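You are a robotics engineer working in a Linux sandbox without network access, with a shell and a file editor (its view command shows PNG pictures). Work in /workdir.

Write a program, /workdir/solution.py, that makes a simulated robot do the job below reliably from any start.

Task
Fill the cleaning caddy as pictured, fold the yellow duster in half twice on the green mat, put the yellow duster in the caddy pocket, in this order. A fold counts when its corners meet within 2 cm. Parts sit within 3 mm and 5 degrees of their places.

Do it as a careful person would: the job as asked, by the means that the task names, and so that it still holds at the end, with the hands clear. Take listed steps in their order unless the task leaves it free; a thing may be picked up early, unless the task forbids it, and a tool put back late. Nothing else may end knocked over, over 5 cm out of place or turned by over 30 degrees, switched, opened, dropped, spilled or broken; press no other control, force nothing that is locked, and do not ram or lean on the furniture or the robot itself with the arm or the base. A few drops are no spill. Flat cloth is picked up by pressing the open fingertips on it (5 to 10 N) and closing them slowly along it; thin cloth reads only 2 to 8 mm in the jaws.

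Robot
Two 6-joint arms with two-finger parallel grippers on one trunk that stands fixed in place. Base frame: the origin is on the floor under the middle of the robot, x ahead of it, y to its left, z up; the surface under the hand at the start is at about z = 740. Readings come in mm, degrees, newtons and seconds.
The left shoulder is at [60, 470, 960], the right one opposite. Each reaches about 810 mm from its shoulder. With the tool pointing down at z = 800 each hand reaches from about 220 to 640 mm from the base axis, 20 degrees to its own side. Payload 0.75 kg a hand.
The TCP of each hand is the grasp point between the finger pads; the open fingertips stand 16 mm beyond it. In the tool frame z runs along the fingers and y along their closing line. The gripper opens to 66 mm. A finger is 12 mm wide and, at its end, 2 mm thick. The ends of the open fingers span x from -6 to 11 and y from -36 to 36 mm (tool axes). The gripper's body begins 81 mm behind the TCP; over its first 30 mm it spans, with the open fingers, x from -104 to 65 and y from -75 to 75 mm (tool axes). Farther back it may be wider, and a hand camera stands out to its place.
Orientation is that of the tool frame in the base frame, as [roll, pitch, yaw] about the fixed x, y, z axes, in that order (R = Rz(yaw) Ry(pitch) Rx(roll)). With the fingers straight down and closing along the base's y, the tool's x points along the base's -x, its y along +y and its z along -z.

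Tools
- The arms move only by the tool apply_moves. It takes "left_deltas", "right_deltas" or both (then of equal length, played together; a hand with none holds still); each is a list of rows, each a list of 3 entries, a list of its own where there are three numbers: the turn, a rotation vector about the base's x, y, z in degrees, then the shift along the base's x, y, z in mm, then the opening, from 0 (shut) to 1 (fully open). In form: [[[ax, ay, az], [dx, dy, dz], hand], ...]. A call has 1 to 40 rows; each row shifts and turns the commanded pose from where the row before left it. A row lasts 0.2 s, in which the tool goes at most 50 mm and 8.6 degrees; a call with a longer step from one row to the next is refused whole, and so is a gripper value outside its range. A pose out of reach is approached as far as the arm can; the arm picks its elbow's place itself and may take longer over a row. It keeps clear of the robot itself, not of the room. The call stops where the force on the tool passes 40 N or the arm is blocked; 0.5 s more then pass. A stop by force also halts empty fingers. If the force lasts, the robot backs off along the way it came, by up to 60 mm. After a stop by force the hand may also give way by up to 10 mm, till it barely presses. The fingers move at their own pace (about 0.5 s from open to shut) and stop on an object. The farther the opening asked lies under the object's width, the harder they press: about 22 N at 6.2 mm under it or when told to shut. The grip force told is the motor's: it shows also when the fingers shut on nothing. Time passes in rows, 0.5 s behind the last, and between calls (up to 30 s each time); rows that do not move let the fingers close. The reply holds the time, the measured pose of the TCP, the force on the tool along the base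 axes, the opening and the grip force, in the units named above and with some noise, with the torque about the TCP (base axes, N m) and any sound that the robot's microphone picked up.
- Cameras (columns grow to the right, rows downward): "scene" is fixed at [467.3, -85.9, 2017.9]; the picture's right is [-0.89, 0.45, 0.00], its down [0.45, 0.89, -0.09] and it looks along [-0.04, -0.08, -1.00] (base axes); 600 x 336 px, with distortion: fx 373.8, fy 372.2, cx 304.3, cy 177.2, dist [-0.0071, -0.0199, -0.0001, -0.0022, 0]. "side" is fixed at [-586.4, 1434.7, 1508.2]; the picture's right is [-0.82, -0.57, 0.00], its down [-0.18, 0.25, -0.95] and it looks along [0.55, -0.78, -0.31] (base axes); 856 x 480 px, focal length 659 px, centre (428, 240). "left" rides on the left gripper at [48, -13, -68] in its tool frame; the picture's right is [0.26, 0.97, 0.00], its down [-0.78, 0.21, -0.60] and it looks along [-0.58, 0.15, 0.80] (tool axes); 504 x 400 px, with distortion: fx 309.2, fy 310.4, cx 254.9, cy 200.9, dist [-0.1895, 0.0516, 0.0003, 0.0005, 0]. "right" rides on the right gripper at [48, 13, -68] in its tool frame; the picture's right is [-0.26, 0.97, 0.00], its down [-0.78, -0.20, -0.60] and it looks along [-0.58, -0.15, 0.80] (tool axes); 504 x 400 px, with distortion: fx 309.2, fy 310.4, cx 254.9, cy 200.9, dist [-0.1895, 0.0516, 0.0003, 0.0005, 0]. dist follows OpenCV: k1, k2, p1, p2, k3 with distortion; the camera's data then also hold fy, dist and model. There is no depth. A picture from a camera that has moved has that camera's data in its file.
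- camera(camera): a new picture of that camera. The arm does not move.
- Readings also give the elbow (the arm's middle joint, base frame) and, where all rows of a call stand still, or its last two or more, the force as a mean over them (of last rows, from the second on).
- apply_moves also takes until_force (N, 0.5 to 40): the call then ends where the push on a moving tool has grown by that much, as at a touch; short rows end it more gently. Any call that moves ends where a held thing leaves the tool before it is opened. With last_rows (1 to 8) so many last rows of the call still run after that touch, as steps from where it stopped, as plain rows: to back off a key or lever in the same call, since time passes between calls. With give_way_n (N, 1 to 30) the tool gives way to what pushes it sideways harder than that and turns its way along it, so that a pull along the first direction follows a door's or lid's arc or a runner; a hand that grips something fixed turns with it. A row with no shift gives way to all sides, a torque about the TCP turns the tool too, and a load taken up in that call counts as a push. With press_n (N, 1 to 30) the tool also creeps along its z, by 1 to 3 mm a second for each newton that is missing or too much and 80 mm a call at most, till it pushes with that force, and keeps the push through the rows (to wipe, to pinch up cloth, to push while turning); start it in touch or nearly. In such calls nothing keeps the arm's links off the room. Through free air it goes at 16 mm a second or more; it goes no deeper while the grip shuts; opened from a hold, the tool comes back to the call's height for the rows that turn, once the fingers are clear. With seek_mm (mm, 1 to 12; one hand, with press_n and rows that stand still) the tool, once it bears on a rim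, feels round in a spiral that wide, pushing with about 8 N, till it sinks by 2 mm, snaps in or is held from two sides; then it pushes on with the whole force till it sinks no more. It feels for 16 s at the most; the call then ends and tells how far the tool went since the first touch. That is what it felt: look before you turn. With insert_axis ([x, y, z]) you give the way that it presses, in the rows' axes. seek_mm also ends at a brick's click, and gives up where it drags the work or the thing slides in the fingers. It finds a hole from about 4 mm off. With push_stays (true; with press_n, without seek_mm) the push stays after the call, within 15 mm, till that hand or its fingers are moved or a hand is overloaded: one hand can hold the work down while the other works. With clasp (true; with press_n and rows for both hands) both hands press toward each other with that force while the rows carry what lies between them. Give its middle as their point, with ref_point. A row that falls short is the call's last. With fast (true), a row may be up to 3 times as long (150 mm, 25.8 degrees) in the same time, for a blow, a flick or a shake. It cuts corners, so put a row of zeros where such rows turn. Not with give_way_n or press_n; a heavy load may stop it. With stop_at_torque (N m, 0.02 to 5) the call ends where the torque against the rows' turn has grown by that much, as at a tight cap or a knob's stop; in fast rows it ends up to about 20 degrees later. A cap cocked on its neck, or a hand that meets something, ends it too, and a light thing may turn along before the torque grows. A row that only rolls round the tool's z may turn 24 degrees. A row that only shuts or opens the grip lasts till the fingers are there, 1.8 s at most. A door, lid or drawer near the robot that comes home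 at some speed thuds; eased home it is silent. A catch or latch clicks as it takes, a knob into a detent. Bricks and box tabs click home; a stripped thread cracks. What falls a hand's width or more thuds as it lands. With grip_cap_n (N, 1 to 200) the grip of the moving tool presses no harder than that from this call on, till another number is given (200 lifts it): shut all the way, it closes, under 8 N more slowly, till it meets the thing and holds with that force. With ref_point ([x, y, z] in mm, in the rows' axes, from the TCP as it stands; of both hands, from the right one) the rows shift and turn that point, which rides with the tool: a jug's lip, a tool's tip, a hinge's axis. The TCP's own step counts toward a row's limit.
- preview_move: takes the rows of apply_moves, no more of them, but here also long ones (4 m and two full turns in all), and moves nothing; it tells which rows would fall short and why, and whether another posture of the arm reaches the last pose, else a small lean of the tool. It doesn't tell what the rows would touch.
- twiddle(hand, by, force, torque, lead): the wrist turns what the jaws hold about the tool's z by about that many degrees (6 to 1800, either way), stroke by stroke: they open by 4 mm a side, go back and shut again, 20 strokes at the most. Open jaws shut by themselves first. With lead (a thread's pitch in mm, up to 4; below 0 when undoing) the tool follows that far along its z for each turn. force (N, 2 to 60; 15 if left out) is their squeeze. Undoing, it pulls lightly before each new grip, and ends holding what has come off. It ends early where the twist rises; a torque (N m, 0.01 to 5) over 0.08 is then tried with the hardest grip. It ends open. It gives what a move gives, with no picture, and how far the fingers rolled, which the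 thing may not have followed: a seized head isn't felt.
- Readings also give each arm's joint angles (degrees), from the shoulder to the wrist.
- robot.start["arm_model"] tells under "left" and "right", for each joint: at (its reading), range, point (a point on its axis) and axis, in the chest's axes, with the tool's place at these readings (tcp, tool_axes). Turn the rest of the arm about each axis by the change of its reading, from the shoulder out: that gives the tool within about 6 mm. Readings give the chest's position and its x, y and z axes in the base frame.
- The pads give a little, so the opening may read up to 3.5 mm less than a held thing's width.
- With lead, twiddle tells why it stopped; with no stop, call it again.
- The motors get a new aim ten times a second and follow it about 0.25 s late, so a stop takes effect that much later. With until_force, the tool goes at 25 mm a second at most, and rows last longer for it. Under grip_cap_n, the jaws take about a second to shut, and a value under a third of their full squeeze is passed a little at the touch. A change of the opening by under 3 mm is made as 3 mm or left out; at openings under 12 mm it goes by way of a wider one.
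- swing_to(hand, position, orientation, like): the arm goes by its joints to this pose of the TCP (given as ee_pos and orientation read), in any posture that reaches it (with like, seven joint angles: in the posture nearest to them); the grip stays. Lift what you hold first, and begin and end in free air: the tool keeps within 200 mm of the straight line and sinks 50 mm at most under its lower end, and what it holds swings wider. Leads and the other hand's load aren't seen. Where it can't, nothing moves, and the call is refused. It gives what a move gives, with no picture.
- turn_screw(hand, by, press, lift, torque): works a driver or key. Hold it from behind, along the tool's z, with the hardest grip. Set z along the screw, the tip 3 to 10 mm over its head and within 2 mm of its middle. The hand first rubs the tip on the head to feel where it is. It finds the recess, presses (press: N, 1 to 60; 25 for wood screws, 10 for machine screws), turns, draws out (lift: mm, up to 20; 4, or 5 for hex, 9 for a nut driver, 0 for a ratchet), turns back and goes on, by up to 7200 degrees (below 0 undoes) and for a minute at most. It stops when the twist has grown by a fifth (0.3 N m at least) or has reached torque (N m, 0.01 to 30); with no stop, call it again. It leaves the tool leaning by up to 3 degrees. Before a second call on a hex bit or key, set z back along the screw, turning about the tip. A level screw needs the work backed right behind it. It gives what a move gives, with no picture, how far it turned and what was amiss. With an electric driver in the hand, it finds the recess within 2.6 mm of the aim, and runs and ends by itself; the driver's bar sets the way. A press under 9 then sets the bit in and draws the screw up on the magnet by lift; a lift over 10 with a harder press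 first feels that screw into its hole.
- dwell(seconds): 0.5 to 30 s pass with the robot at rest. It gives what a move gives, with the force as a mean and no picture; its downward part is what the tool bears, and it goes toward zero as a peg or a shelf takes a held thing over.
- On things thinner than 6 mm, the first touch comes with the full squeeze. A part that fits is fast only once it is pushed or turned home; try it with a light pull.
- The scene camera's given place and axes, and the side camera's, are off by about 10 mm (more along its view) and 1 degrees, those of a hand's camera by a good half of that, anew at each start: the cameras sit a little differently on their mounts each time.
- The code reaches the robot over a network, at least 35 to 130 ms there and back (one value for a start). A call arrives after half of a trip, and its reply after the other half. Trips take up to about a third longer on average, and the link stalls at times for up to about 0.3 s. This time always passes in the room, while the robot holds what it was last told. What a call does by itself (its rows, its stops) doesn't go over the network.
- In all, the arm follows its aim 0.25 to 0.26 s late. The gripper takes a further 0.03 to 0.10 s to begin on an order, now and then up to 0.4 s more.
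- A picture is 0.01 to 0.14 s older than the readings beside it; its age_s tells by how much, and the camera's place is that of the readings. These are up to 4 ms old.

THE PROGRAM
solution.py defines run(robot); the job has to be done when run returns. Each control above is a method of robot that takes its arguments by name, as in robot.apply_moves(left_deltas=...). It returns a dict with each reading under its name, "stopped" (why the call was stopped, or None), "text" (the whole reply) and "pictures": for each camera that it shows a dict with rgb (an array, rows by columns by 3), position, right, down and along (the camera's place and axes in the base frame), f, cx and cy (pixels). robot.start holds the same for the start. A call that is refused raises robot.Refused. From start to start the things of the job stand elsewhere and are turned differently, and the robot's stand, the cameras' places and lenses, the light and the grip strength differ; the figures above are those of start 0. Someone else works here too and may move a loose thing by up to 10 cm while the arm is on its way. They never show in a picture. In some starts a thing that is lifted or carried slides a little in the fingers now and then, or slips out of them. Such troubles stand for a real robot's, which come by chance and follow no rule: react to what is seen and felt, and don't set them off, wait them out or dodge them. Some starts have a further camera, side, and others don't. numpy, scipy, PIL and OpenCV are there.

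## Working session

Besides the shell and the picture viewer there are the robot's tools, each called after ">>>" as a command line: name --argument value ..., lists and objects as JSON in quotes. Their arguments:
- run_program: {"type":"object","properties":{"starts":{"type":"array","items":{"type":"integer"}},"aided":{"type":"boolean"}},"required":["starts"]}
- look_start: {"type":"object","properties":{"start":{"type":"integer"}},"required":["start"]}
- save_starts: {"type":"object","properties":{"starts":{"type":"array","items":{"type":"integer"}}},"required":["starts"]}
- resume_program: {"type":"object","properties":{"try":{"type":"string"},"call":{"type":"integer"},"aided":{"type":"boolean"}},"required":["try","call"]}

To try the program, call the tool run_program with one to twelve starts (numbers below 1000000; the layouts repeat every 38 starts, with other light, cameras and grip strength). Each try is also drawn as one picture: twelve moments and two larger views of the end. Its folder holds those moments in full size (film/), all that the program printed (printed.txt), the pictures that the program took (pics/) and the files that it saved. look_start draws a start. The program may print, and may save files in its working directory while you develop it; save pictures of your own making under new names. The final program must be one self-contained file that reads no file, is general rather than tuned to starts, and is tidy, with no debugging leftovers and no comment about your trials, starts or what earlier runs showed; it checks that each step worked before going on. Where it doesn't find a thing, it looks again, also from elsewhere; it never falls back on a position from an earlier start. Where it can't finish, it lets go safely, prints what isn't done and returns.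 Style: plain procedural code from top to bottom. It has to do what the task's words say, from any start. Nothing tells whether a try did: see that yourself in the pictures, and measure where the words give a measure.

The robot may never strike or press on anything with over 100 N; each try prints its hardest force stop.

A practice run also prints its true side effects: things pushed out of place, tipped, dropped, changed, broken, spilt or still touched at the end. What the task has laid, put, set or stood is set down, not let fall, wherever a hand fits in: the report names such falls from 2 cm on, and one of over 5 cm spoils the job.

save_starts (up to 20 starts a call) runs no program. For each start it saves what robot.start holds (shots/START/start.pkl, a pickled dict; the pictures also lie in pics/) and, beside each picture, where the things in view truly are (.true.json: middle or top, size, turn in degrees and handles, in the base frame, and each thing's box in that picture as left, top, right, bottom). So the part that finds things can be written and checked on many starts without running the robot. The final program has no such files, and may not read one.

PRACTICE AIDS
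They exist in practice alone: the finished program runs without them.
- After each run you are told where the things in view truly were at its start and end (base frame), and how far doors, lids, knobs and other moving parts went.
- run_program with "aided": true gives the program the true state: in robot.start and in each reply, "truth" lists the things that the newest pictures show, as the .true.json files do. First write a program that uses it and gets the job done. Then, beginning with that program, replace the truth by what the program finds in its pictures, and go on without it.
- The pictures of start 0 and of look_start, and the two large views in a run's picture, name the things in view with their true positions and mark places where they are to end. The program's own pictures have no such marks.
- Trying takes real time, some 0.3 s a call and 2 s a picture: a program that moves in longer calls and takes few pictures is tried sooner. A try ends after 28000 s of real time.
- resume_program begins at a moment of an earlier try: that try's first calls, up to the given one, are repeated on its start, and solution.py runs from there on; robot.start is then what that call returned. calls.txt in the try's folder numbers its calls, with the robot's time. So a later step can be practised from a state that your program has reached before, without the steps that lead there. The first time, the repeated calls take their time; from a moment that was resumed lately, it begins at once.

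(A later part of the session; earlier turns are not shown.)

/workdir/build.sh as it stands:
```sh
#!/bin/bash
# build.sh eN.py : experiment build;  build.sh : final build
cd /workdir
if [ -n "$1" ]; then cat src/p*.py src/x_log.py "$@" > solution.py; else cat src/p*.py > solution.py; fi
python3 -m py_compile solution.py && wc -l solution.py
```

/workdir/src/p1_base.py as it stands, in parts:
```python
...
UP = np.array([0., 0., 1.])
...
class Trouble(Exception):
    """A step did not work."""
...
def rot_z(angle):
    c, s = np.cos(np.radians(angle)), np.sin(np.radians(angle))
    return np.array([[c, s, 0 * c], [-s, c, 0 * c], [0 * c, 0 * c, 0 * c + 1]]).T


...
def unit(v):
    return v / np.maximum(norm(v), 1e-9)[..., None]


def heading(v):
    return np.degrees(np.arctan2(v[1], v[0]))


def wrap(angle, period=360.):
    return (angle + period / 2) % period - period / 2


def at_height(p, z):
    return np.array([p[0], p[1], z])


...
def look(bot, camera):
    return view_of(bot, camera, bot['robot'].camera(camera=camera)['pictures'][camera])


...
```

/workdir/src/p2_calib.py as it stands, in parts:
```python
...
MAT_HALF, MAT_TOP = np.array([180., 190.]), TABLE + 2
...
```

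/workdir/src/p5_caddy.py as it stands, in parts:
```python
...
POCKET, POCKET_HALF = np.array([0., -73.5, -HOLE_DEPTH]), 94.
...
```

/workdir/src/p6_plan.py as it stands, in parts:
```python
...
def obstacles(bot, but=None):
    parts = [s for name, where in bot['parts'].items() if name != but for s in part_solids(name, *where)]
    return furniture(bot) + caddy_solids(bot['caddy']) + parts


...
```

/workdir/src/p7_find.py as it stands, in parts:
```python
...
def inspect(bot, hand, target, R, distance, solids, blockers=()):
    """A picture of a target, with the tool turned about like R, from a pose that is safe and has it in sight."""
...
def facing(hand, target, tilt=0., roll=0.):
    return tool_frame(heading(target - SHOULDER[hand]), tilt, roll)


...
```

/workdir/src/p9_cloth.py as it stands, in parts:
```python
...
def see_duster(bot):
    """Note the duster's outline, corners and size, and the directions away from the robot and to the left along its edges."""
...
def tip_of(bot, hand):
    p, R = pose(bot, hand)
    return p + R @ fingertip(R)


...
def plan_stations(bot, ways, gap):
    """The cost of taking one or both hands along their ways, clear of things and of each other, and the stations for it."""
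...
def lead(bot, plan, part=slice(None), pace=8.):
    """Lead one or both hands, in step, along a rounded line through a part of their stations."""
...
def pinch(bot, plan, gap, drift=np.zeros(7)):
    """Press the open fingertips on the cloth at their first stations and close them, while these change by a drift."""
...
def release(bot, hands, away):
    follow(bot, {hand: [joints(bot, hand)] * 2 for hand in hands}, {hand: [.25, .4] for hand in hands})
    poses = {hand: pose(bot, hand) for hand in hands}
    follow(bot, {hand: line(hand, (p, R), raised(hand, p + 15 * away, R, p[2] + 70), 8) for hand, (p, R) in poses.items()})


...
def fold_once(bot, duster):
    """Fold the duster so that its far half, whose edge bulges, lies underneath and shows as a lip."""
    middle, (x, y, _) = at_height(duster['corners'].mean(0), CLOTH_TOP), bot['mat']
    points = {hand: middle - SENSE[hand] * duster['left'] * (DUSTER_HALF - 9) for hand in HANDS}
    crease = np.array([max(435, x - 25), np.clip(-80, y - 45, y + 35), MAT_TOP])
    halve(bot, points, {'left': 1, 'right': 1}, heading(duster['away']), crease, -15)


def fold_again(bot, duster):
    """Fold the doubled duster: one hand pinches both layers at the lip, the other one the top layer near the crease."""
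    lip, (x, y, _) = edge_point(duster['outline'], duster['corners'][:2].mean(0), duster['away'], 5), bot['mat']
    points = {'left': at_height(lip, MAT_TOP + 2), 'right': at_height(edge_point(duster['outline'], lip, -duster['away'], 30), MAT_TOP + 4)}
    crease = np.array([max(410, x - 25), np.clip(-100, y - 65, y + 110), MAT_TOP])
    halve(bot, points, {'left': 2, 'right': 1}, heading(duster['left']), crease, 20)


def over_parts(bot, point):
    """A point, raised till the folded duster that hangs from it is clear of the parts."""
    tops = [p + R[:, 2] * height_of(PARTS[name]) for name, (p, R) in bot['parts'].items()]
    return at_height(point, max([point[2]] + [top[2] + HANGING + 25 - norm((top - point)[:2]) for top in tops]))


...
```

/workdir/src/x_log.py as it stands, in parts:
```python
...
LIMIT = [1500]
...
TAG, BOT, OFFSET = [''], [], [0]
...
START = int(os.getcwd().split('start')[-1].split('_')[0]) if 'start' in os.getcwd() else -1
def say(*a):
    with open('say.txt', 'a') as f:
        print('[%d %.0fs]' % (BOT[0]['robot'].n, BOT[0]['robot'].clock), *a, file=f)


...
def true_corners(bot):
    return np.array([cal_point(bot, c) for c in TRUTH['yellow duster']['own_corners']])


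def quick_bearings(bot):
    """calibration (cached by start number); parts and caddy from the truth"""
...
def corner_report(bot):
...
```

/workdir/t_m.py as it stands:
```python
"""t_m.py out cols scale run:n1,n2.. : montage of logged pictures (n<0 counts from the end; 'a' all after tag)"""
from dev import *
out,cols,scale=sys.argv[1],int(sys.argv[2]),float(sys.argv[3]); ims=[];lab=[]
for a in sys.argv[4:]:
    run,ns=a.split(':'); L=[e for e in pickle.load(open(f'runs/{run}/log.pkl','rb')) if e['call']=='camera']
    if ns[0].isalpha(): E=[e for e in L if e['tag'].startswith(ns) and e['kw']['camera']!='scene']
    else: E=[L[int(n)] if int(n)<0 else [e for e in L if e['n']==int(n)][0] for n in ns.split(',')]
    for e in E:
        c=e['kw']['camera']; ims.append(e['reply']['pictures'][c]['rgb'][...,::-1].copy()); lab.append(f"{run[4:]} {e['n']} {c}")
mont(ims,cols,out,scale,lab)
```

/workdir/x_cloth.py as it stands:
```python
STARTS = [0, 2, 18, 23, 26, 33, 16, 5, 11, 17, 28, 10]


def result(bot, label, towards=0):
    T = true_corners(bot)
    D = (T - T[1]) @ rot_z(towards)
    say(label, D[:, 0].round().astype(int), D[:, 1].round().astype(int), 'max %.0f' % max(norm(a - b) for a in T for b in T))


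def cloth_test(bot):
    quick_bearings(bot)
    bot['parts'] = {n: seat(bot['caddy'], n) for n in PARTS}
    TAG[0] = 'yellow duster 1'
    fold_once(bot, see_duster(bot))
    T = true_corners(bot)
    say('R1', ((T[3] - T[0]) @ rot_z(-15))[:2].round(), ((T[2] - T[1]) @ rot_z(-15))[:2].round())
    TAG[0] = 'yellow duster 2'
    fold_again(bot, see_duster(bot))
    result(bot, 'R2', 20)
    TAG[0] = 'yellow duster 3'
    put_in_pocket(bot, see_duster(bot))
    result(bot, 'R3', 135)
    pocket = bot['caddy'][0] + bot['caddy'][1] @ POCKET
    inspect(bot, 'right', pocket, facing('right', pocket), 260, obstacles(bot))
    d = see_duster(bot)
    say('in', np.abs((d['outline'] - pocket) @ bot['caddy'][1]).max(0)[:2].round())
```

```bash
cd /workdir; python3 t_m.py v/a.png 4 0.75 036_start7:158 036_start22:159 036_start0:139 036_start4:179 036_start7:-1 036_start22:-1 036_start0:-1 036_start4:-1; python3 t_r3.py 036_start7 036_start22 036_start0 036_start4 | cut -c1-110 | grep -v "^1[67][7-9]"
```

```text
036_start7
152 ( 15  -8   1) ( 12  -0   3) ( 19   2   4) ( 13  -0   7) tipz 42 g55.9 lean 5 tilt -0
153 ( 17  -7   1) ( 14   0   3) ( 21   3   4) ( 16  -0   7) tipz 8 g55.9 lean 5 tilt -0
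154 ( 17  -9   1) ( 15  -2   3) ( 21   1   4) ( 16  -2   7) tipz 7 g55.9 lean 5 tilt -0
156 (  1 -10  10) (  1  -5   6) (  1   2  11) (  5   3  37) tipz 2 g4.4 lean 5 tilt -0
157 (  1 -10  78) (  0  -5  74) (  0   2  80) (  2   3 106) tipz 71 g4.2 lean 0 tilt 0
159 (  0 -11 218) (  0  -6 214) ( -0   2 219) (  2   3 246) tipz 210 g4.2 lean -0 tilt 0
160 (  1 -10 220) (  1  -6 216) ( -0   1 221) (  2   3 248) tipz 212 g4.2 lean -0 tilt 0
161 (  4 -10  20) (  1  -5  16) (  3   2  21) ( 17   4  45) tipz 13 g4.4 lean 25 tilt -0
162 (  3 -10  20) (  1  -5  16) (  3   1  21) ( 17   3  44) tipz 13 g4.4 lean 25 tilt -0
163 ( -4  -9   5) ( -8  -5   5) (  8   0   5) ( 13   2  13) tipz 19 g49.7 lean 25 tilt -0
164 ( -6 -10   5) (-11  -6   5) (  5  -0   5) ( 10   2  13) tipz 90 g50.2 lean 25 tilt -0
170 ( 30 -10   5) ( 26  -7   5) ( 45  -0   5) ( 48   1  10) tipz 57 g10.1 lean 0 tilt -0
171 ( 12  -9   5) (  8  -6   5) ( 27   1   5) ( 30   2  10) tipz 58 g10.1 lean 0 tilt -0
172 ( 12 -10   5) (  8  -6   5) ( 27  -0   5) ( 30   1  10) tipz 13 g10.1 lean 0 tilt -0
173 ( 12 -10   4) (  7  -6   5) ( 29   3   5) ( 31   2   6) tipz 7 g10.1 lean 0 tilt -0
174 ( 13 -11   5) (  8  -6   5) ( 30   1   5) ( 32   1   6) tipz 57 g10.1 lean 0 tilt -0
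175 (  7 -22   5) (  0 -21   5) ( 14  -3   5) ( 16  -2   6) tipz 55 g66.0 lean -0 tilt -0
036_start22
154 ( 16 -12   1) ( 15  -4   1) ( 22  -2   4) ( 19  -6   7) tipz 43 g55.8 lean 5 tilt 0
155 ( 16 -10   1) ( 15  -2   1) ( 22   0   4) ( 20  -4   7) tipz 9 g55.8 lean 5 tilt -0
157 (  1 -11  11) ( -0  -6   7) (  1   2  12) (  1  -4  16) tipz 3 g4.2 lean 5 tilt 0
158 ( -0 -11  80) ( -0  -6  76) ( -0   1  81) ( -0  -4  85) tipz 72 g4.2 lean 0 tilt 1
160 ( -1 -13 217) ( -1  -8 213) ( -2  -1 219) ( -2  -5 223) tipz 210 g4.2 lean -0 tilt 0
161 ( -1 -13 220) ( -2  -9 216) ( -2  -0 221) ( -2  -5 225) tipz 212 g4.2 lean -0 tilt 0
162 (  1 -13  73) (  0  -8  70) (  2   1  75) (  5  -5  78) tipz 68 g4.2 lean 30 tilt -0
163 ( 35  -8   5) ( 19  17   5) ( 30   8   5) ( 30   3   7) tipz 68 g65.9 lean 30 tilt -0
170 ( 46  -6   5) ( 31  19   5) ( 43  10   5) ( 41   4   7) tipz 57 g10.4 lean -0 tilt 0
171 ( 29  -5   5) ( 15  20   5) ( 26  10   5) ( 25   5   7) tipz 59 g10.4 lean 0 tilt -0
172 ( 30  -4   5) ( 15  21   5) ( 26  11   5) ( 25   6   7) tipz 13 g10.4 lean 0 tilt -0
173 ( 29  -5   5) ( 16  21   5) ( 27  10   9) ( 27   5   9) tipz 7 g10.2 lean 0 tilt -0
174 ( 28  -6   5) ( 15  20   5) ( 26   9   6) ( 25   5   8) tipz 57 g10.4 lean -0 tilt 0
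175 ( 20  -8   5) ( -7   1   5) (  8   2   6) ( 10  -3   8) tipz 56 g65.9 lean 0 tilt -0
036_start0
131 ( 20 -11   1) ( 14   9   1) ( 22   7   3) ( 17   2   7) tipz 42 g55.9 lean 5 tilt -0
132 ( 19 -10   1) ( 14  10   1) ( 22   8   3) ( 16   3   7) tipz 8 g55.9 lean 5 tilt -0
133 ( 21 -12   1) ( 16   8   1) ( 23   6   3) ( 18   1   7) tipz 6 g55.9 lean 5 tilt 0
134 ( 21 -13   1) ( 15   7   1) ( 23   5   3) ( 17  -0   7) tipz 7 g55.9 lean 5 tilt 0
135 ( 21 -14   1) ( 15   6   1) ( 23   4   3) ( 17  -1   7) tipz 7 g55.9 lean 5 tilt 1
137 (  2 -11  10) (  1   7   4) (  2   6  11) (  4   1  24) tipz 4 g4.2 lean 5 tilt 0
138 (  1 -11  79) (  1   8  73) (  1   6  80) (  1   1  93) tipz 73 g4.2 lean 0 tilt -0
140 (  2 -10 211) (  2   8 204) (  2   6 211) (  3   1 224) tipz 202 g4.2 lean -0 tilt 0
141 (  3 -10 221) (  2   7 214) (  2   6 222) (  3   1 235) tipz 212 g4.2 lean -0 tilt -0
142 (  6  -9  75) (  1   8  67) (  5   6  75) ( 11   1  85) tipz 67 g4.2 lean 30 tilt -1
143 ( 34 -17   5) ( 12   6   5) ( 35   2   5) ( 33  -4   7) tipz 67 g65.7 lean 30 tilt -1
147 ( 42 -14   5) ( 20   9   5) ( 43   5   5) ( 41  -1   7) tipz 60 g10.3 lean 0 tilt -0
148 ( 43 -13   5) ( 21  11   5) ( 44   7   5) ( 42   1   7) tipz 13 g10.3 lean 0 tilt -0
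149 ( 42 -13   5) ( 19  10   5) ( 44   5   5) ( 41   0   8) tipz 7 g10.3 lean -0 tilt -0
150 ( 44 -15   5) ( 21   8   5) ( 45   5   5) ( 43  -1   7) tipz 57 g10.3 lean 0 tilt -0
151 ( 25 -12   5) (  2  11   5) ( 26   7   5) ( 23   1   7) tipz 58 g10.3 lean 0 tilt -0
152 ( 24 -13   5) (  2  10   5) ( 26   6   5) ( 23   1   8) tipz 12 g10.3 lean 0 tilt -0
153 ( 25 -13   5) (  1  11   4) ( 27   7   5) ( 26   1   6) tipz 7 g10.3 lean -0 tilt -0
154 ( 24 -14   5) (  1   9   5) ( 26   5   5) ( 23  -1   7) tipz 58 g10.3 lean 0 tilt -0
155 ( 25 -10   5) ( -8 -14   5) ( 10   3   5) ( 13  -3   7) tipz 55 g65.4 lean 0 tilt -1
036_start4
174 ( 15 -10   1) ( 14  -2   1) ( 21   0   3) ( 17  -4   7) tipz 43 g55.7 lean 5 tilt -0
175 ( 15 -10   1) ( 14  -2   1) ( 21   0   3) ( 17  -4   7) tipz 8 g55.7 lean 5 tilt 0
180 (  1 -10 217) (  0  -4 213) (  0   2 216) (  1  -0 231) tipz 210 g4.1 lean 0 tilt 0
181 (  0 -10 219) ( -0  -4 215) (  0   2 219) (  0  -0 233) tipz 213 g4.1 lean -0 tilt 0
182 (  3 -10  53) (  1  -4  49) (  2   2  52) (  9   0  65) tipz 47 g4.1 lean 25 tilt -0
183 ( 14  -5   5) ( 11   1   5) ( 18   2  10) ( 18  -1  10) tipz 48 g65.8 lean 25 tilt -0
184 ( 13  -5   5) ( 11   0   5) ( 17   1  10) ( 18  -1  10) tipz 117 g65.8 lean 25 tilt -0
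187 ( 38  -4   5) ( 36   1   5) ( 42   2  10) ( 43   0  10) tipz 59 g9.8 lean 0 tilt -0
188 ( 40  -4   5) ( 37   1   5) ( 44   2  10) ( 44   0  10) tipz 13 g9.8 lean 0 tilt -0
189 ( 39  -5   5) ( 37   1   5) ( 43   1   9) ( 44  -2  10) tipz 7 g9.8 lean 0 tilt 0
190 ( 40  -4   5) ( 38   0   5) ( 45   1  10) ( 44  -1  10) tipz 59 g9.8 lean 0 tilt -0
191 ( 23  -3   5) ( 21   2   5) ( 28   3  10) ( 27   0  10) tipz 58 g9.8 lean 0 tilt -0
192 ( 23  -3   5) ( 21   2   5) ( 28   3  10) ( 27  -0  10) tipz 13 g9.8 lean 0 tilt -0
193 ( 23  -4   5) ( 21   1   5) ( 28   3   7) ( 28   0   7) tipz 8 g9.8 lean 0 tilt -0
194 ( 22  -4   5) ( 21   1   5) ( 27   2   7) ( 27  -1   8) tipz 59 g9.8 lean 0 tilt 0
195 (  8 -11   5) (  4  -8   5) (  8  -3   7) ( 10  -5   8) tipz 56 g65.5 lean 0 tilt -0
```

View /workdir/v/a.png

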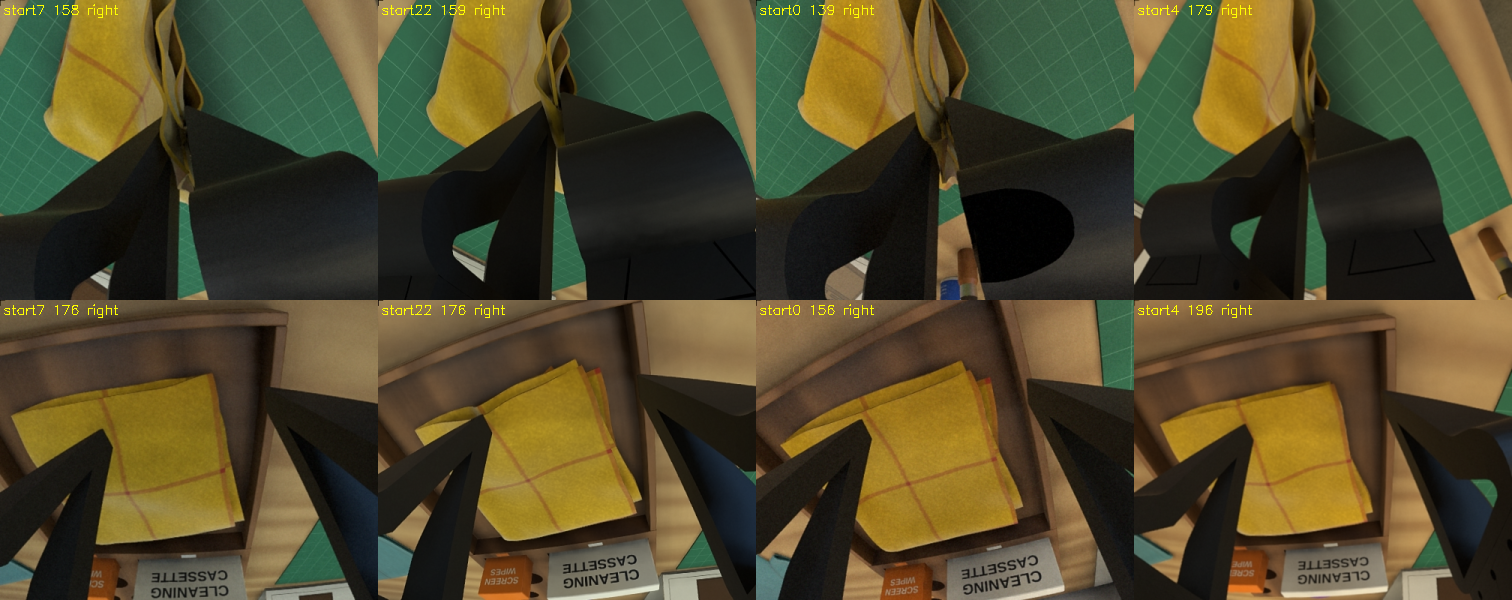

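```bash
cd /workdir; grep -n "^def " x_cloth.py; sed -n '/^def transfer/,/^def by_corner/p' x_cloth.py | head -70; for r in 025 026 027 028 029 030 031 032; do ls -d runs/${r}_* | head -1 | xargs -I{} sh -c 'echo {}; tail -4 {}/say.txt | cut -c1-170'; done
```

```text
4:def result(bot, label, towards=0):
10:def cloth_test(bot):
runs/025_start24
[15 6s] CONFIG 90 -15 15 180 0 room [7, 32] [[260, 97, 204], [220, 57, 166], [190, 27, 137], [170, 7, 118], [150, 4, 98], [135, 2, 84], [120, 0, 69], [105, 3, 55], [90, 3
[16 6s] every row is in reach
[16 6s] CONFIG 90 -15 15 0 180 room [9, 32] [[260, 166, 252], [220, 126, 215], [190, 96, 187], [170, 76, 169], [150, 56, 151], [135, 41, 138], [120, 26, 126], [105, 11, 1
[17 6s] every row is in reach
runs/026_start24
[26 137s] closed2 (284 65 744) (295 -190 746) (296 -188 743) (291 60 743) top 766 open 0.45 l(290 -63 744) g3.2 F6 r(415 -64 744) g1.8 F4
[29 143s] hang2 (292 88 758) (288 59 765) (298 75 757) (299 86 757) top 900 open 0.09 l(288 79 884) g3.0 F-1 r(413 76 884) g1.8 F0
[33 154s] RESULT2 [ -1. -24.  -3.] [13. -6. -3.] [ 9. -3. -2.] max 24 top 768.0
[35 162s] seen [293.  47.] [294. -87.] [419. -76.] [428.  39.]
runs/027_start101
[36 173s] HB [-23. -16.  -5.] [15. 14. 10. 15.]
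[37 181s] DB [-15.  -5.  -3.] 16 773
[39 185s] RESULT2 [-17.  -4.  -4.] [-6. -6. -3.] [ -4. -11.  -2.] max 18 top 773.0
[41 191s] seen [310.   5.] [ 305. -122.] [ 417. -143.] [443.  -8.]
runs/028_start100
[27 122s] D 10 [-9.  5.  2.] [-14. -16.  -4.] 17
[29 136s] D 33 [-6.  8.  2.] [-13. -15.  -4.] 17
[31 140s] R 18 772.0
[33 147s] seen [330. -13.] [432. -99.] [517. -22.] [423.  77.]
runs/029_start100
[39 160s] V spread [129. 117. 120. 126.] [ -4. -13. -18.  -9.] 17 772.0 3.4 1.9
[42 173s] V slack [128. 111. 123. 125.] [  3.   0. -11.  -4.] 17 772.0 3.4 1.9
[45 187s] V lean45 [128. 116. 124. 125.] [  1.  -8. -15.  -5.] 16 772.0 3.2 1.9
[50 210s] V slow [129. 116. 122. 124.] [ -2.  -9. -14.  -6.] 15 772.0 3.4 1.9
runs/030_start100
[50 273s] V rev [119 124 127 122] [ -3  -6 -13 -11] 13 [-30, -3]
[52 286s] V base [127 113 124 126] [  6  -3 -14   0] 19 [30, 27]
[54 300s] V crab- [127 102 124 126] [  6  10 -11   3] 30 [30, 27]
[56 314s] V low [127 113 124 125] [  3  -1 -13  -1] 16 [30, 27]
runs/031_start6
[48 276s] V rev [118 123 128 121] [ -7  -8 -20 -27] 20 [-30, -3]
[50 288s] V base [123 113 126 126] [ 12  -4 -18  -6] 30 [30, 27]
[52 302s] V crab- [123 105 125 126] [ 12   6 -13  -6] 27 [30, 27]
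[54 316s] V low [124 112 126 126] [ 10  -4 -18  -8] 28 [30, 27]
runs/032_start101
[32 130s] gaps 6.6
[32 130s] C3 [12  0 -4  5] [  4   0   0 -14] max 19 top 776
[38 144s] R3 [19  0 -3 12] [22  0  1  1] max 30 top 769
[38 144s] in [-52. -79.   2.]
```

```bash
cd /workdir; sed -n '/^def transfer/,/^def experiment/p' runs/032_start101/solution.py | head -50; grep -h "cfg\|R3\|C3\| R2\|gaps" runs/032_*/say.txt | cut -c1-100 | grep -v "gaps .* .*" | head -40
```

```text
def transfer(bot, hang, gap, out=14, drop=6, force=7):
    outline, C, away, left = see_duster(bot, MAT_TOP + 8)
    inspect(bot, 'right', C.mean(0), facing('right', C.mean(0)), 250, obstacles(bot))
    inward = unit(np.cross(UP, C[2] - C[1]))
    a = at_height(edge_point(outline, (C[1] + C[2]) / 2, inward, gap / 2 - out), MAT_TOP + drop / 2)
    held, bite = a + inward * gap / 2, gap - out + 4
    pocket = bot['caddy'][0] + bot['caddy'][1] @ POCKET
    towards = wrap(heading(bot['caddy'][1][:, 0]) + 90, 90) - 90
    d = rot_z(towards)[:, 0]
    end = pocket + d * (70 - bite + 10)
    ways = [(a, heading(-inward), np.degrees(drop / gap), 0)]
    if hang:
        L = 141 - bite
        ways += [(held - inward * 20 + (L + 25) * UP, heading(-inward), 10, 30)]
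        ways += [(pocket + d * s + up * UP, towards, 15, 30) for s, up in ((-150, L + 25), (-120, L - 5), (-60, L - 10), (-10, 60))]
    else:
        mid = at_height(pocket - d * 190, MAT_TOP + 35)
        ways += [(held - inward * 25 + 25 * UP, heading(-inward), 15, 20), (mid, towards, 25, 30), (pocket - d * 100 + 45 * UP, towards, 25, 30), (pocket - d * 20 + 40 * UP, towards, 25, 30)]
    ways += [(end - d * 12 + 16 * UP, towards, 15, 30), (end + 12 * UP, towards, 15, 30)]
    cost, plan = plan_stations(bot, {'right': ways}, gap)
    say('plan3', round(cost, 1), plan['right'][:, 4].astype(int), plan['right'][0, 5:])
    pinch(bot, {'right': pose_at(plan['right'][0])}, gap, inward * gap / 2, force)
    say('gaps', bot['right']['gap'])
    result(bot, 'C3', heading(-inward) + 90)
    look(bot, 'right')
    plan['right'][0, :3] = held
    lead(bot, plan, slice(4))
    look(bot, 'right')
    lead(bot, plan, slice(3, None))
    release(bot, ['right'], d)
    result(bot, 'R3', towards + 90)
    say('in', ((true_corners(bot) - pocket) @ rot_z(towards)).mean(0).round())
    inspect(bot, 'right', pocket, facing('right', pocket), 260, obstacles(bot))
def experiment(bot):
[2 2s] cfg 0 40
[24 111s] R2 [11  0 -4  2] [  0   0  -2 -17] max 19 top 776
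[32 130s] gaps 6.6
[32 130s] C3 [12  0 -4  5] [  4   0   0 -14] max 19 top 776
[38 144s] R3 [19  0 -3 12] [22  0  1  1] max 30 top 769
[2 2s] cfg 1 40
[27 112s] R2 [10  0 -4  1] [ 7  0 -2  4] max 17 top 766
[35 133s] gaps 3.8
[35 133s] C3 [15  0 -4  3] [17  0  2  8] max 24 top 768
[41 150s] R3 [ 99   0 -10  74] [90  0 -2 81] max 145 top 779
[2 2s] cfg 1 40
[28 117s] R2 [ 7  0 -5  1] [  5   0 -13 -12] max 22 top 770
[35 137s] gaps 2.0
[35 137s] C3 [ 7  0 -6  0] [  5   0 -12 -11] max 21 top 774
[41 159s] R3 [75  0 -3 61] [86  0 -7 74] max 124 top 775
[2 2s] cfg 0 50
[25 111s] R2 [10  0 -8 -3] [  4   0 -12 -19] max 26 top 770
[32 130s] gaps 4.2
[32 130s] C3 [ 9  0 -9 -3] [  6   0 -10 -17] max 26 top 780
[38 144s] R3 [15  0 -8  0] [ 10   0  -9 -15] max 30 top 773
[2 2s] cfg 1 50
[27 114s] R2 [ 9  0 -1  2] [ 16   0 -10   0] max 28 top 770
[2 2s] cfg 0 50
[36 126s] R2 [ 9  0 -1  5] [  5   0  -2 -12] max 18 top 772
[43 145s] gaps 5.5
[43 145s] C3 [10  0  0  6] [  7   0   0 -11] max 18 top 772
[49 159s] R3 [135   0   0 152] [132   0   1 116] max 191 top 791
[2 2s] cfg 1 50
[29 110s] R2 [12  0 -6 -2] [16  0 -4  2] max 27 top 771
[37 129s] gaps 8.3
[37 129s] C3 [13  0 -6 -1] [18  0 -1  5] max 26 top 784
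[43 146s] R3 [ 95   0 -10  78] [92  0  0 84] max 141 top 778
[2 2s] cfg 0 40
```

```bash
cd /workdir; cat > e22.py <<'EOF'
STARTS = [1, 4, 19, 20, 22, 7, 9, 13, 15, 16, 0, 2]
VARIANTS = [dict(bite=46, out=10, start=-118), dict(bite=46, out=10, start=-150), dict(bite=58, out=8, start=-150), dict(bite=36, out=10, start=-150)]


def plan_closed(bot, held, outward, gap, pocket, headings, V):
    across, best = heading(outward), (np.inf, None)
    L = 196 - V['bite']
    lifted = held - outward * 90 + (L + 25) * UP
    lifting = [(held + outward * gap / 2, across, 5, 0), (held - outward * 25 + 70 * UP, across, 0, 30), (lifted, across, 0, 30)]
    end = 110 - V['bite']
    for askew in (0, -12, 12):
        for towards in headings:
            towards = towards + askew
            swing, along = wrap(towards - across), rot_z(towards)[:, 0]
            s = V['start']
            laying = [(pocket + along * ahead + up * UP, across + swing, lean, 35) for ahead, up, lean in
                      ((s - 2, L + 50, 0), (s, L + 5, 0), (s + 22, L - 18, 10), (end - .75 * L, .75 * L, 15), (end - .35 * L, .43 * L, 20), (end - 12, 16, 25), (end, 12, 25))]
            carrying = [(over_parts(bot, lifted + (laying[0][0] - lifted) * share), across + swing * share, 0, 35)
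                        for share in (.2, .4, .6, .8)]
            cost, plan = plan_stations(bot, {'right': lifting + carrying + laying}, gap)
            best = min(best, (cost + abs(swing) / 90, plan), key=lambda option: option[0])
        if best[1]:
            return best[1]
    raise Trouble('the pocket is out of reach')


def by_closed(bot, duster, real, V):
    outward = -unit(duster['left'] - duster['away'])
    reach = duster['outline'] @ outward
    apex = duster['outline'][reach > reach.max() - 12].mean(0)
    held, gap = at_height(apex + outward * (reach.max() - apex @ outward - V['bite']), MAT_TOP + 3), V['bite'] + V['out']
    if real:
        target, headings = bot['caddy'][0] + bot['caddy'][1] @ POCKET, heading(bot['caddy'][1][:, 0]) + np.array([45, 135, 225, 315])
    else:
        target, headings = at_height(duster['corners'].mean(0), MAT_TOP) - 12 * outward, [-25]
    plan = plan_closed(bot, held, outward, gap, target, headings, V)
    say('plan3', plan['right'][-1, 3:].round())
    pinch(bot, plan, gap, np.r_[-outward * gap / 2, 0, 0, 0, 0])
    lead(bot, plan, slice(8), 10)
    T = true_corners(bot)
    say('hang', ((T[[0, 3, 2, 1]] - tip_of(bot, 'right')) @ rot_z(plan['right'][7, 3])).round().astype(int).tolist())
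    look(bot, 'right')
    lead(bot, plan, slice(7, None), 7)
    release(bot, ['right'], rot_z(plan['right'][-1, 3])[:, 0])
    inspect(bot, 'right', target, facing('right', target), 230, obstacles(bot))
    say('at', ((true_corners(bot).mean(0) - target) @ rot_z(plan['right'][-1, 3])).round())


def experiment(bot):
    k = STARTS.index(START)
    LIMIT[0] = 600
    V = VARIANTS[k % 4]
    say('cfg', *V.values())
    quick_bearings(bot)
    TAG[0] = 'yellow duster 1'
    fold_once(bot, see_duster(bot))
    TAG[0] = 'yellow duster 2'
    fold_again(bot, see_duster(bot))
    TAG[0] = 'yellow duster 3'
    for real in (0, 0, 1):
        duster = see_duster(bot)
        say('R', corner_report(bot))
        by_closed(bot, duster, real, V)
    say('R', corner_report(bot))
EOF
./build.sh e22.py; cat src/p6_plan.py
```

```text
2163 solution.py


# ---------------------------------------------------------------- choosing how to hold a part

PAD = np.array([2.5, 0., 0.])
ROOM_TO_GRIP, ROOM_TO_LET_GO, MIN_STRAIN = 18., 8., .6
CLOTH_TOP, CLOTH_COST = MAT_TOP + 2, 1.5


def obstacles(bot, but=None):
    parts = [s for name, where in bot['parts'].items() if name != but for s in part_solids(name, *where)]
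    return furniture(bot) + caddy_solids(bot['caddy']) + parts


@cache
def grips_on(name):
    """Ways to hold a part: the tool's pose in the part's frame, the width between the pads, and a cost.

    A box is best held near the end that faces the hand's camera. Taken askew, it turns as the pads close.
    """
    part, found = PARTS[name], []
    length, width = part['size'][:2] if 'size' in part else (0, part['width'])
    best = min(0, 25 - length / 2)
    sides = [(0, width, offset, abs(offset - best) / 12) for offset in {best, 0, min(0, 14 - length / 2), -best}]
    sides += [(0, width, min(0, 14 - length / 2) - 8, 3.5)]
    if 'size' in part:
        sides += [(skew, width, best, abs(skew) / 4) for skew in (-35, -20, 20, 35)]
        sides += [(90, length, 0, 1)] * (length < FULL_OPENING - 10)
    for towards, width, offset, extra in sides:
        for tilt in (-30, -15, 0, 10, 20, 30, 40, 46, 51, 55, 59, 64, 90):
            for height in part['hold']:
                R = tool_frame(towards, tilt)
                p = np.array([offset, 0, height]) - R @ PAD
                if distance_to(part_solids(name, np.zeros(3), np.eye(3)), p + BODY['right'] @ R.T).min() > 7:
                    found.append({'at': (p, R), 'width': width, 'cost': extra + (tilt / 35) ** 2 + (tilt < 0) + height / 80,
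                                  'gap': min(width + ROOM_TO_GRIP + abs(wrap(towards, 90)) / 2, FULL_OPENING)})
    return sorted(found, key=lambda grip: grip['cost'])


def spins_of(name):
    """The turns about its own axis that leave a part as it is."""
    return [(np.zeros(3), rot_z(angle)) for angle in range(0, 360, 180 if 'size' in PARTS[name] else 15)]


def strain(hand, p, R):
    """A cost for the posture at a pose and just above it; infinite where the arm can't take them."""
    room = min(joint_room(hand, p, R), joint_room(hand, p + 30 * UP, R) + 2)
    if room < 2:
        return np.inf
    q = inverse(hand, p, R)
    return 8 / room + (q[3] / 70) ** 2 + (q[5] / 170) ** 2


def crowding(hand, p, R, gap, solids):
    """A cost for how near the hand passes to things on its way straight down to a pose."""
    points = np.concatenate([finger_points(gap), BODY[hand]]) @ R.T
    near = [s for s in solids if distance_to([s], p) < 280]
    free = distance_to(near, np.array([raised(hand, p, R, p[2] + rise)[0] + points for rise in (0, 25, 55)])).min()
    return np.inf if free < 1.5 else 8 / min(free, 20) - .4


def best_reach(hand, name, where, at, gap, solids):
    """The lowest cost of holding a part at a pose, with the tool at a pose in its frame; and the tool's pose for that."""
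    poses = [compose(compose(where, spin), at) for spin in spins_of(name)]
    best = (np.inf, None)
    for cost, i in sorted((strain(hand, *candidate), i) for i, candidate in enumerate(poses)):
        if cost >= best[0]:
            break
        cost += crowding(hand, *poses[i], gap, solids)
        if cost < best[0]:
            best = (cost, poses[i])
    return best


def plan_carry(bot, hand, name, start, ends, known):
    """The cheapest way for a hand to carry a part to one of these (cost, pose) ends: cost, grip, tool's pose, end.

    The costs of letting go at the ends are kept in a dict, for other calls with the same hand and ends.
    """
    solids, best = obstacles(bot, name), (np.inf, None, None, None)
    for i, grip in enumerate(grips_on(name)):
        if grip['cost'] + ends[0][0] + MIN_STRAIN >= best[0]:
            break
        cost, tool = best_reach(hand, name, start, grip['at'], grip['gap'], solids)
        for j, (extra, end) in enumerate(ends):
            so_far = grip['cost'] + cost + extra
            if so_far < best[0] and (i, j) not in known:
                known[i, j] = best_reach(hand, name, end, grip['at'], grip['width'] + ROOM_TO_LET_GO, solids)[0]
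            if so_far < best[0] and so_far + known[i, j] < best[0]:
                best = (so_far + known[i, j], grip, tool, end)
    return best


def find_ground(bot, view):
    """Points between the arms, each with its height and the radius of the even surface around it."""
    grid = ground(bot['mat'][:2] - [215, 400], bot['mat'][:2] + [180, 400], 4., MAT_TOP)
    rgb, radius = sample(view['rgb'], project(view, grid)), np.zeros(grid.shape[:2])
    on_mat = np.max(np.abs((grid - at_height(bot['mat'], 0)) @ rot_z(bot['mat'][2]))[..., :2] - MAT_HALF, -1) < 0
    cloth = cv2.morphologyEx(np.uint8(is_duster(rgb)), cv2.MORPH_CLOSE, np.ones((7, 7))) > 0
    for z, even in ((TABLE, ~on_mat & ~cloth), (MAT_TOP, on_mat & ~cloth), (CLOTH_TOP, cloth)):
        grid[even, 2] = z
        radius += 4 * cv2.distanceTransform(np.pad(np.uint8(even), 1), cv2.DIST_L2, 5)[1:-1, 1:-1]
    bot['ground'] = grid[::3, ::3].reshape(-1, 3), radius[::3, ::3].ravel()


def meeting_places(bot, name, lying):
    """Free poses for a part within both arms' reach, each with the cost of taking it on from there to its hole."""
    part, (points, radius) = PARTS[name], bot['ground']
    size = height_of(part) / 2 if lying else max(part['foot'])
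    free = distance_to(obstacles(bot, name)[1:], points + 20 * UP) - size
    far = np.max([norm((points - SHOULDER[hand])[:, :2]) for hand in HANDS], 0)
    rank = np.where((radius > size + 7) & (free > 35), np.maximum(far, 570) - np.minimum(free, 90), np.inf)
    rank += CLOTH_COST * 50 * (points[:, 2] > MAT_TOP)
    ends, known = [], {}
    while len(ends) < 8 and np.isfinite(rank.min()):
        p = points[rank.argmin()]
        rank[norm(points - p) < 45] = np.inf
        for angle in (0, 45, 90, 135) if 'size' in part or lying else [0]:
            R = rot_z(angle + 150) @ rot_y(90) @ rot_z(90) if lying else rot_z(angle)
            where = (p + UP * lift_of(name, R) - R[:, 2] * [1, 1, 0] * height_of(part) / 2, R)
            cost = plan_carry(bot, 'right', name, where, [(0, seat(bot['caddy'], name))], known)[0]
            ends.append((min(cost, 30) + CLOTH_COST * (p[2] > MAT_TOP), where))
    return sorted(ends, key=lambda end: end[0])
```

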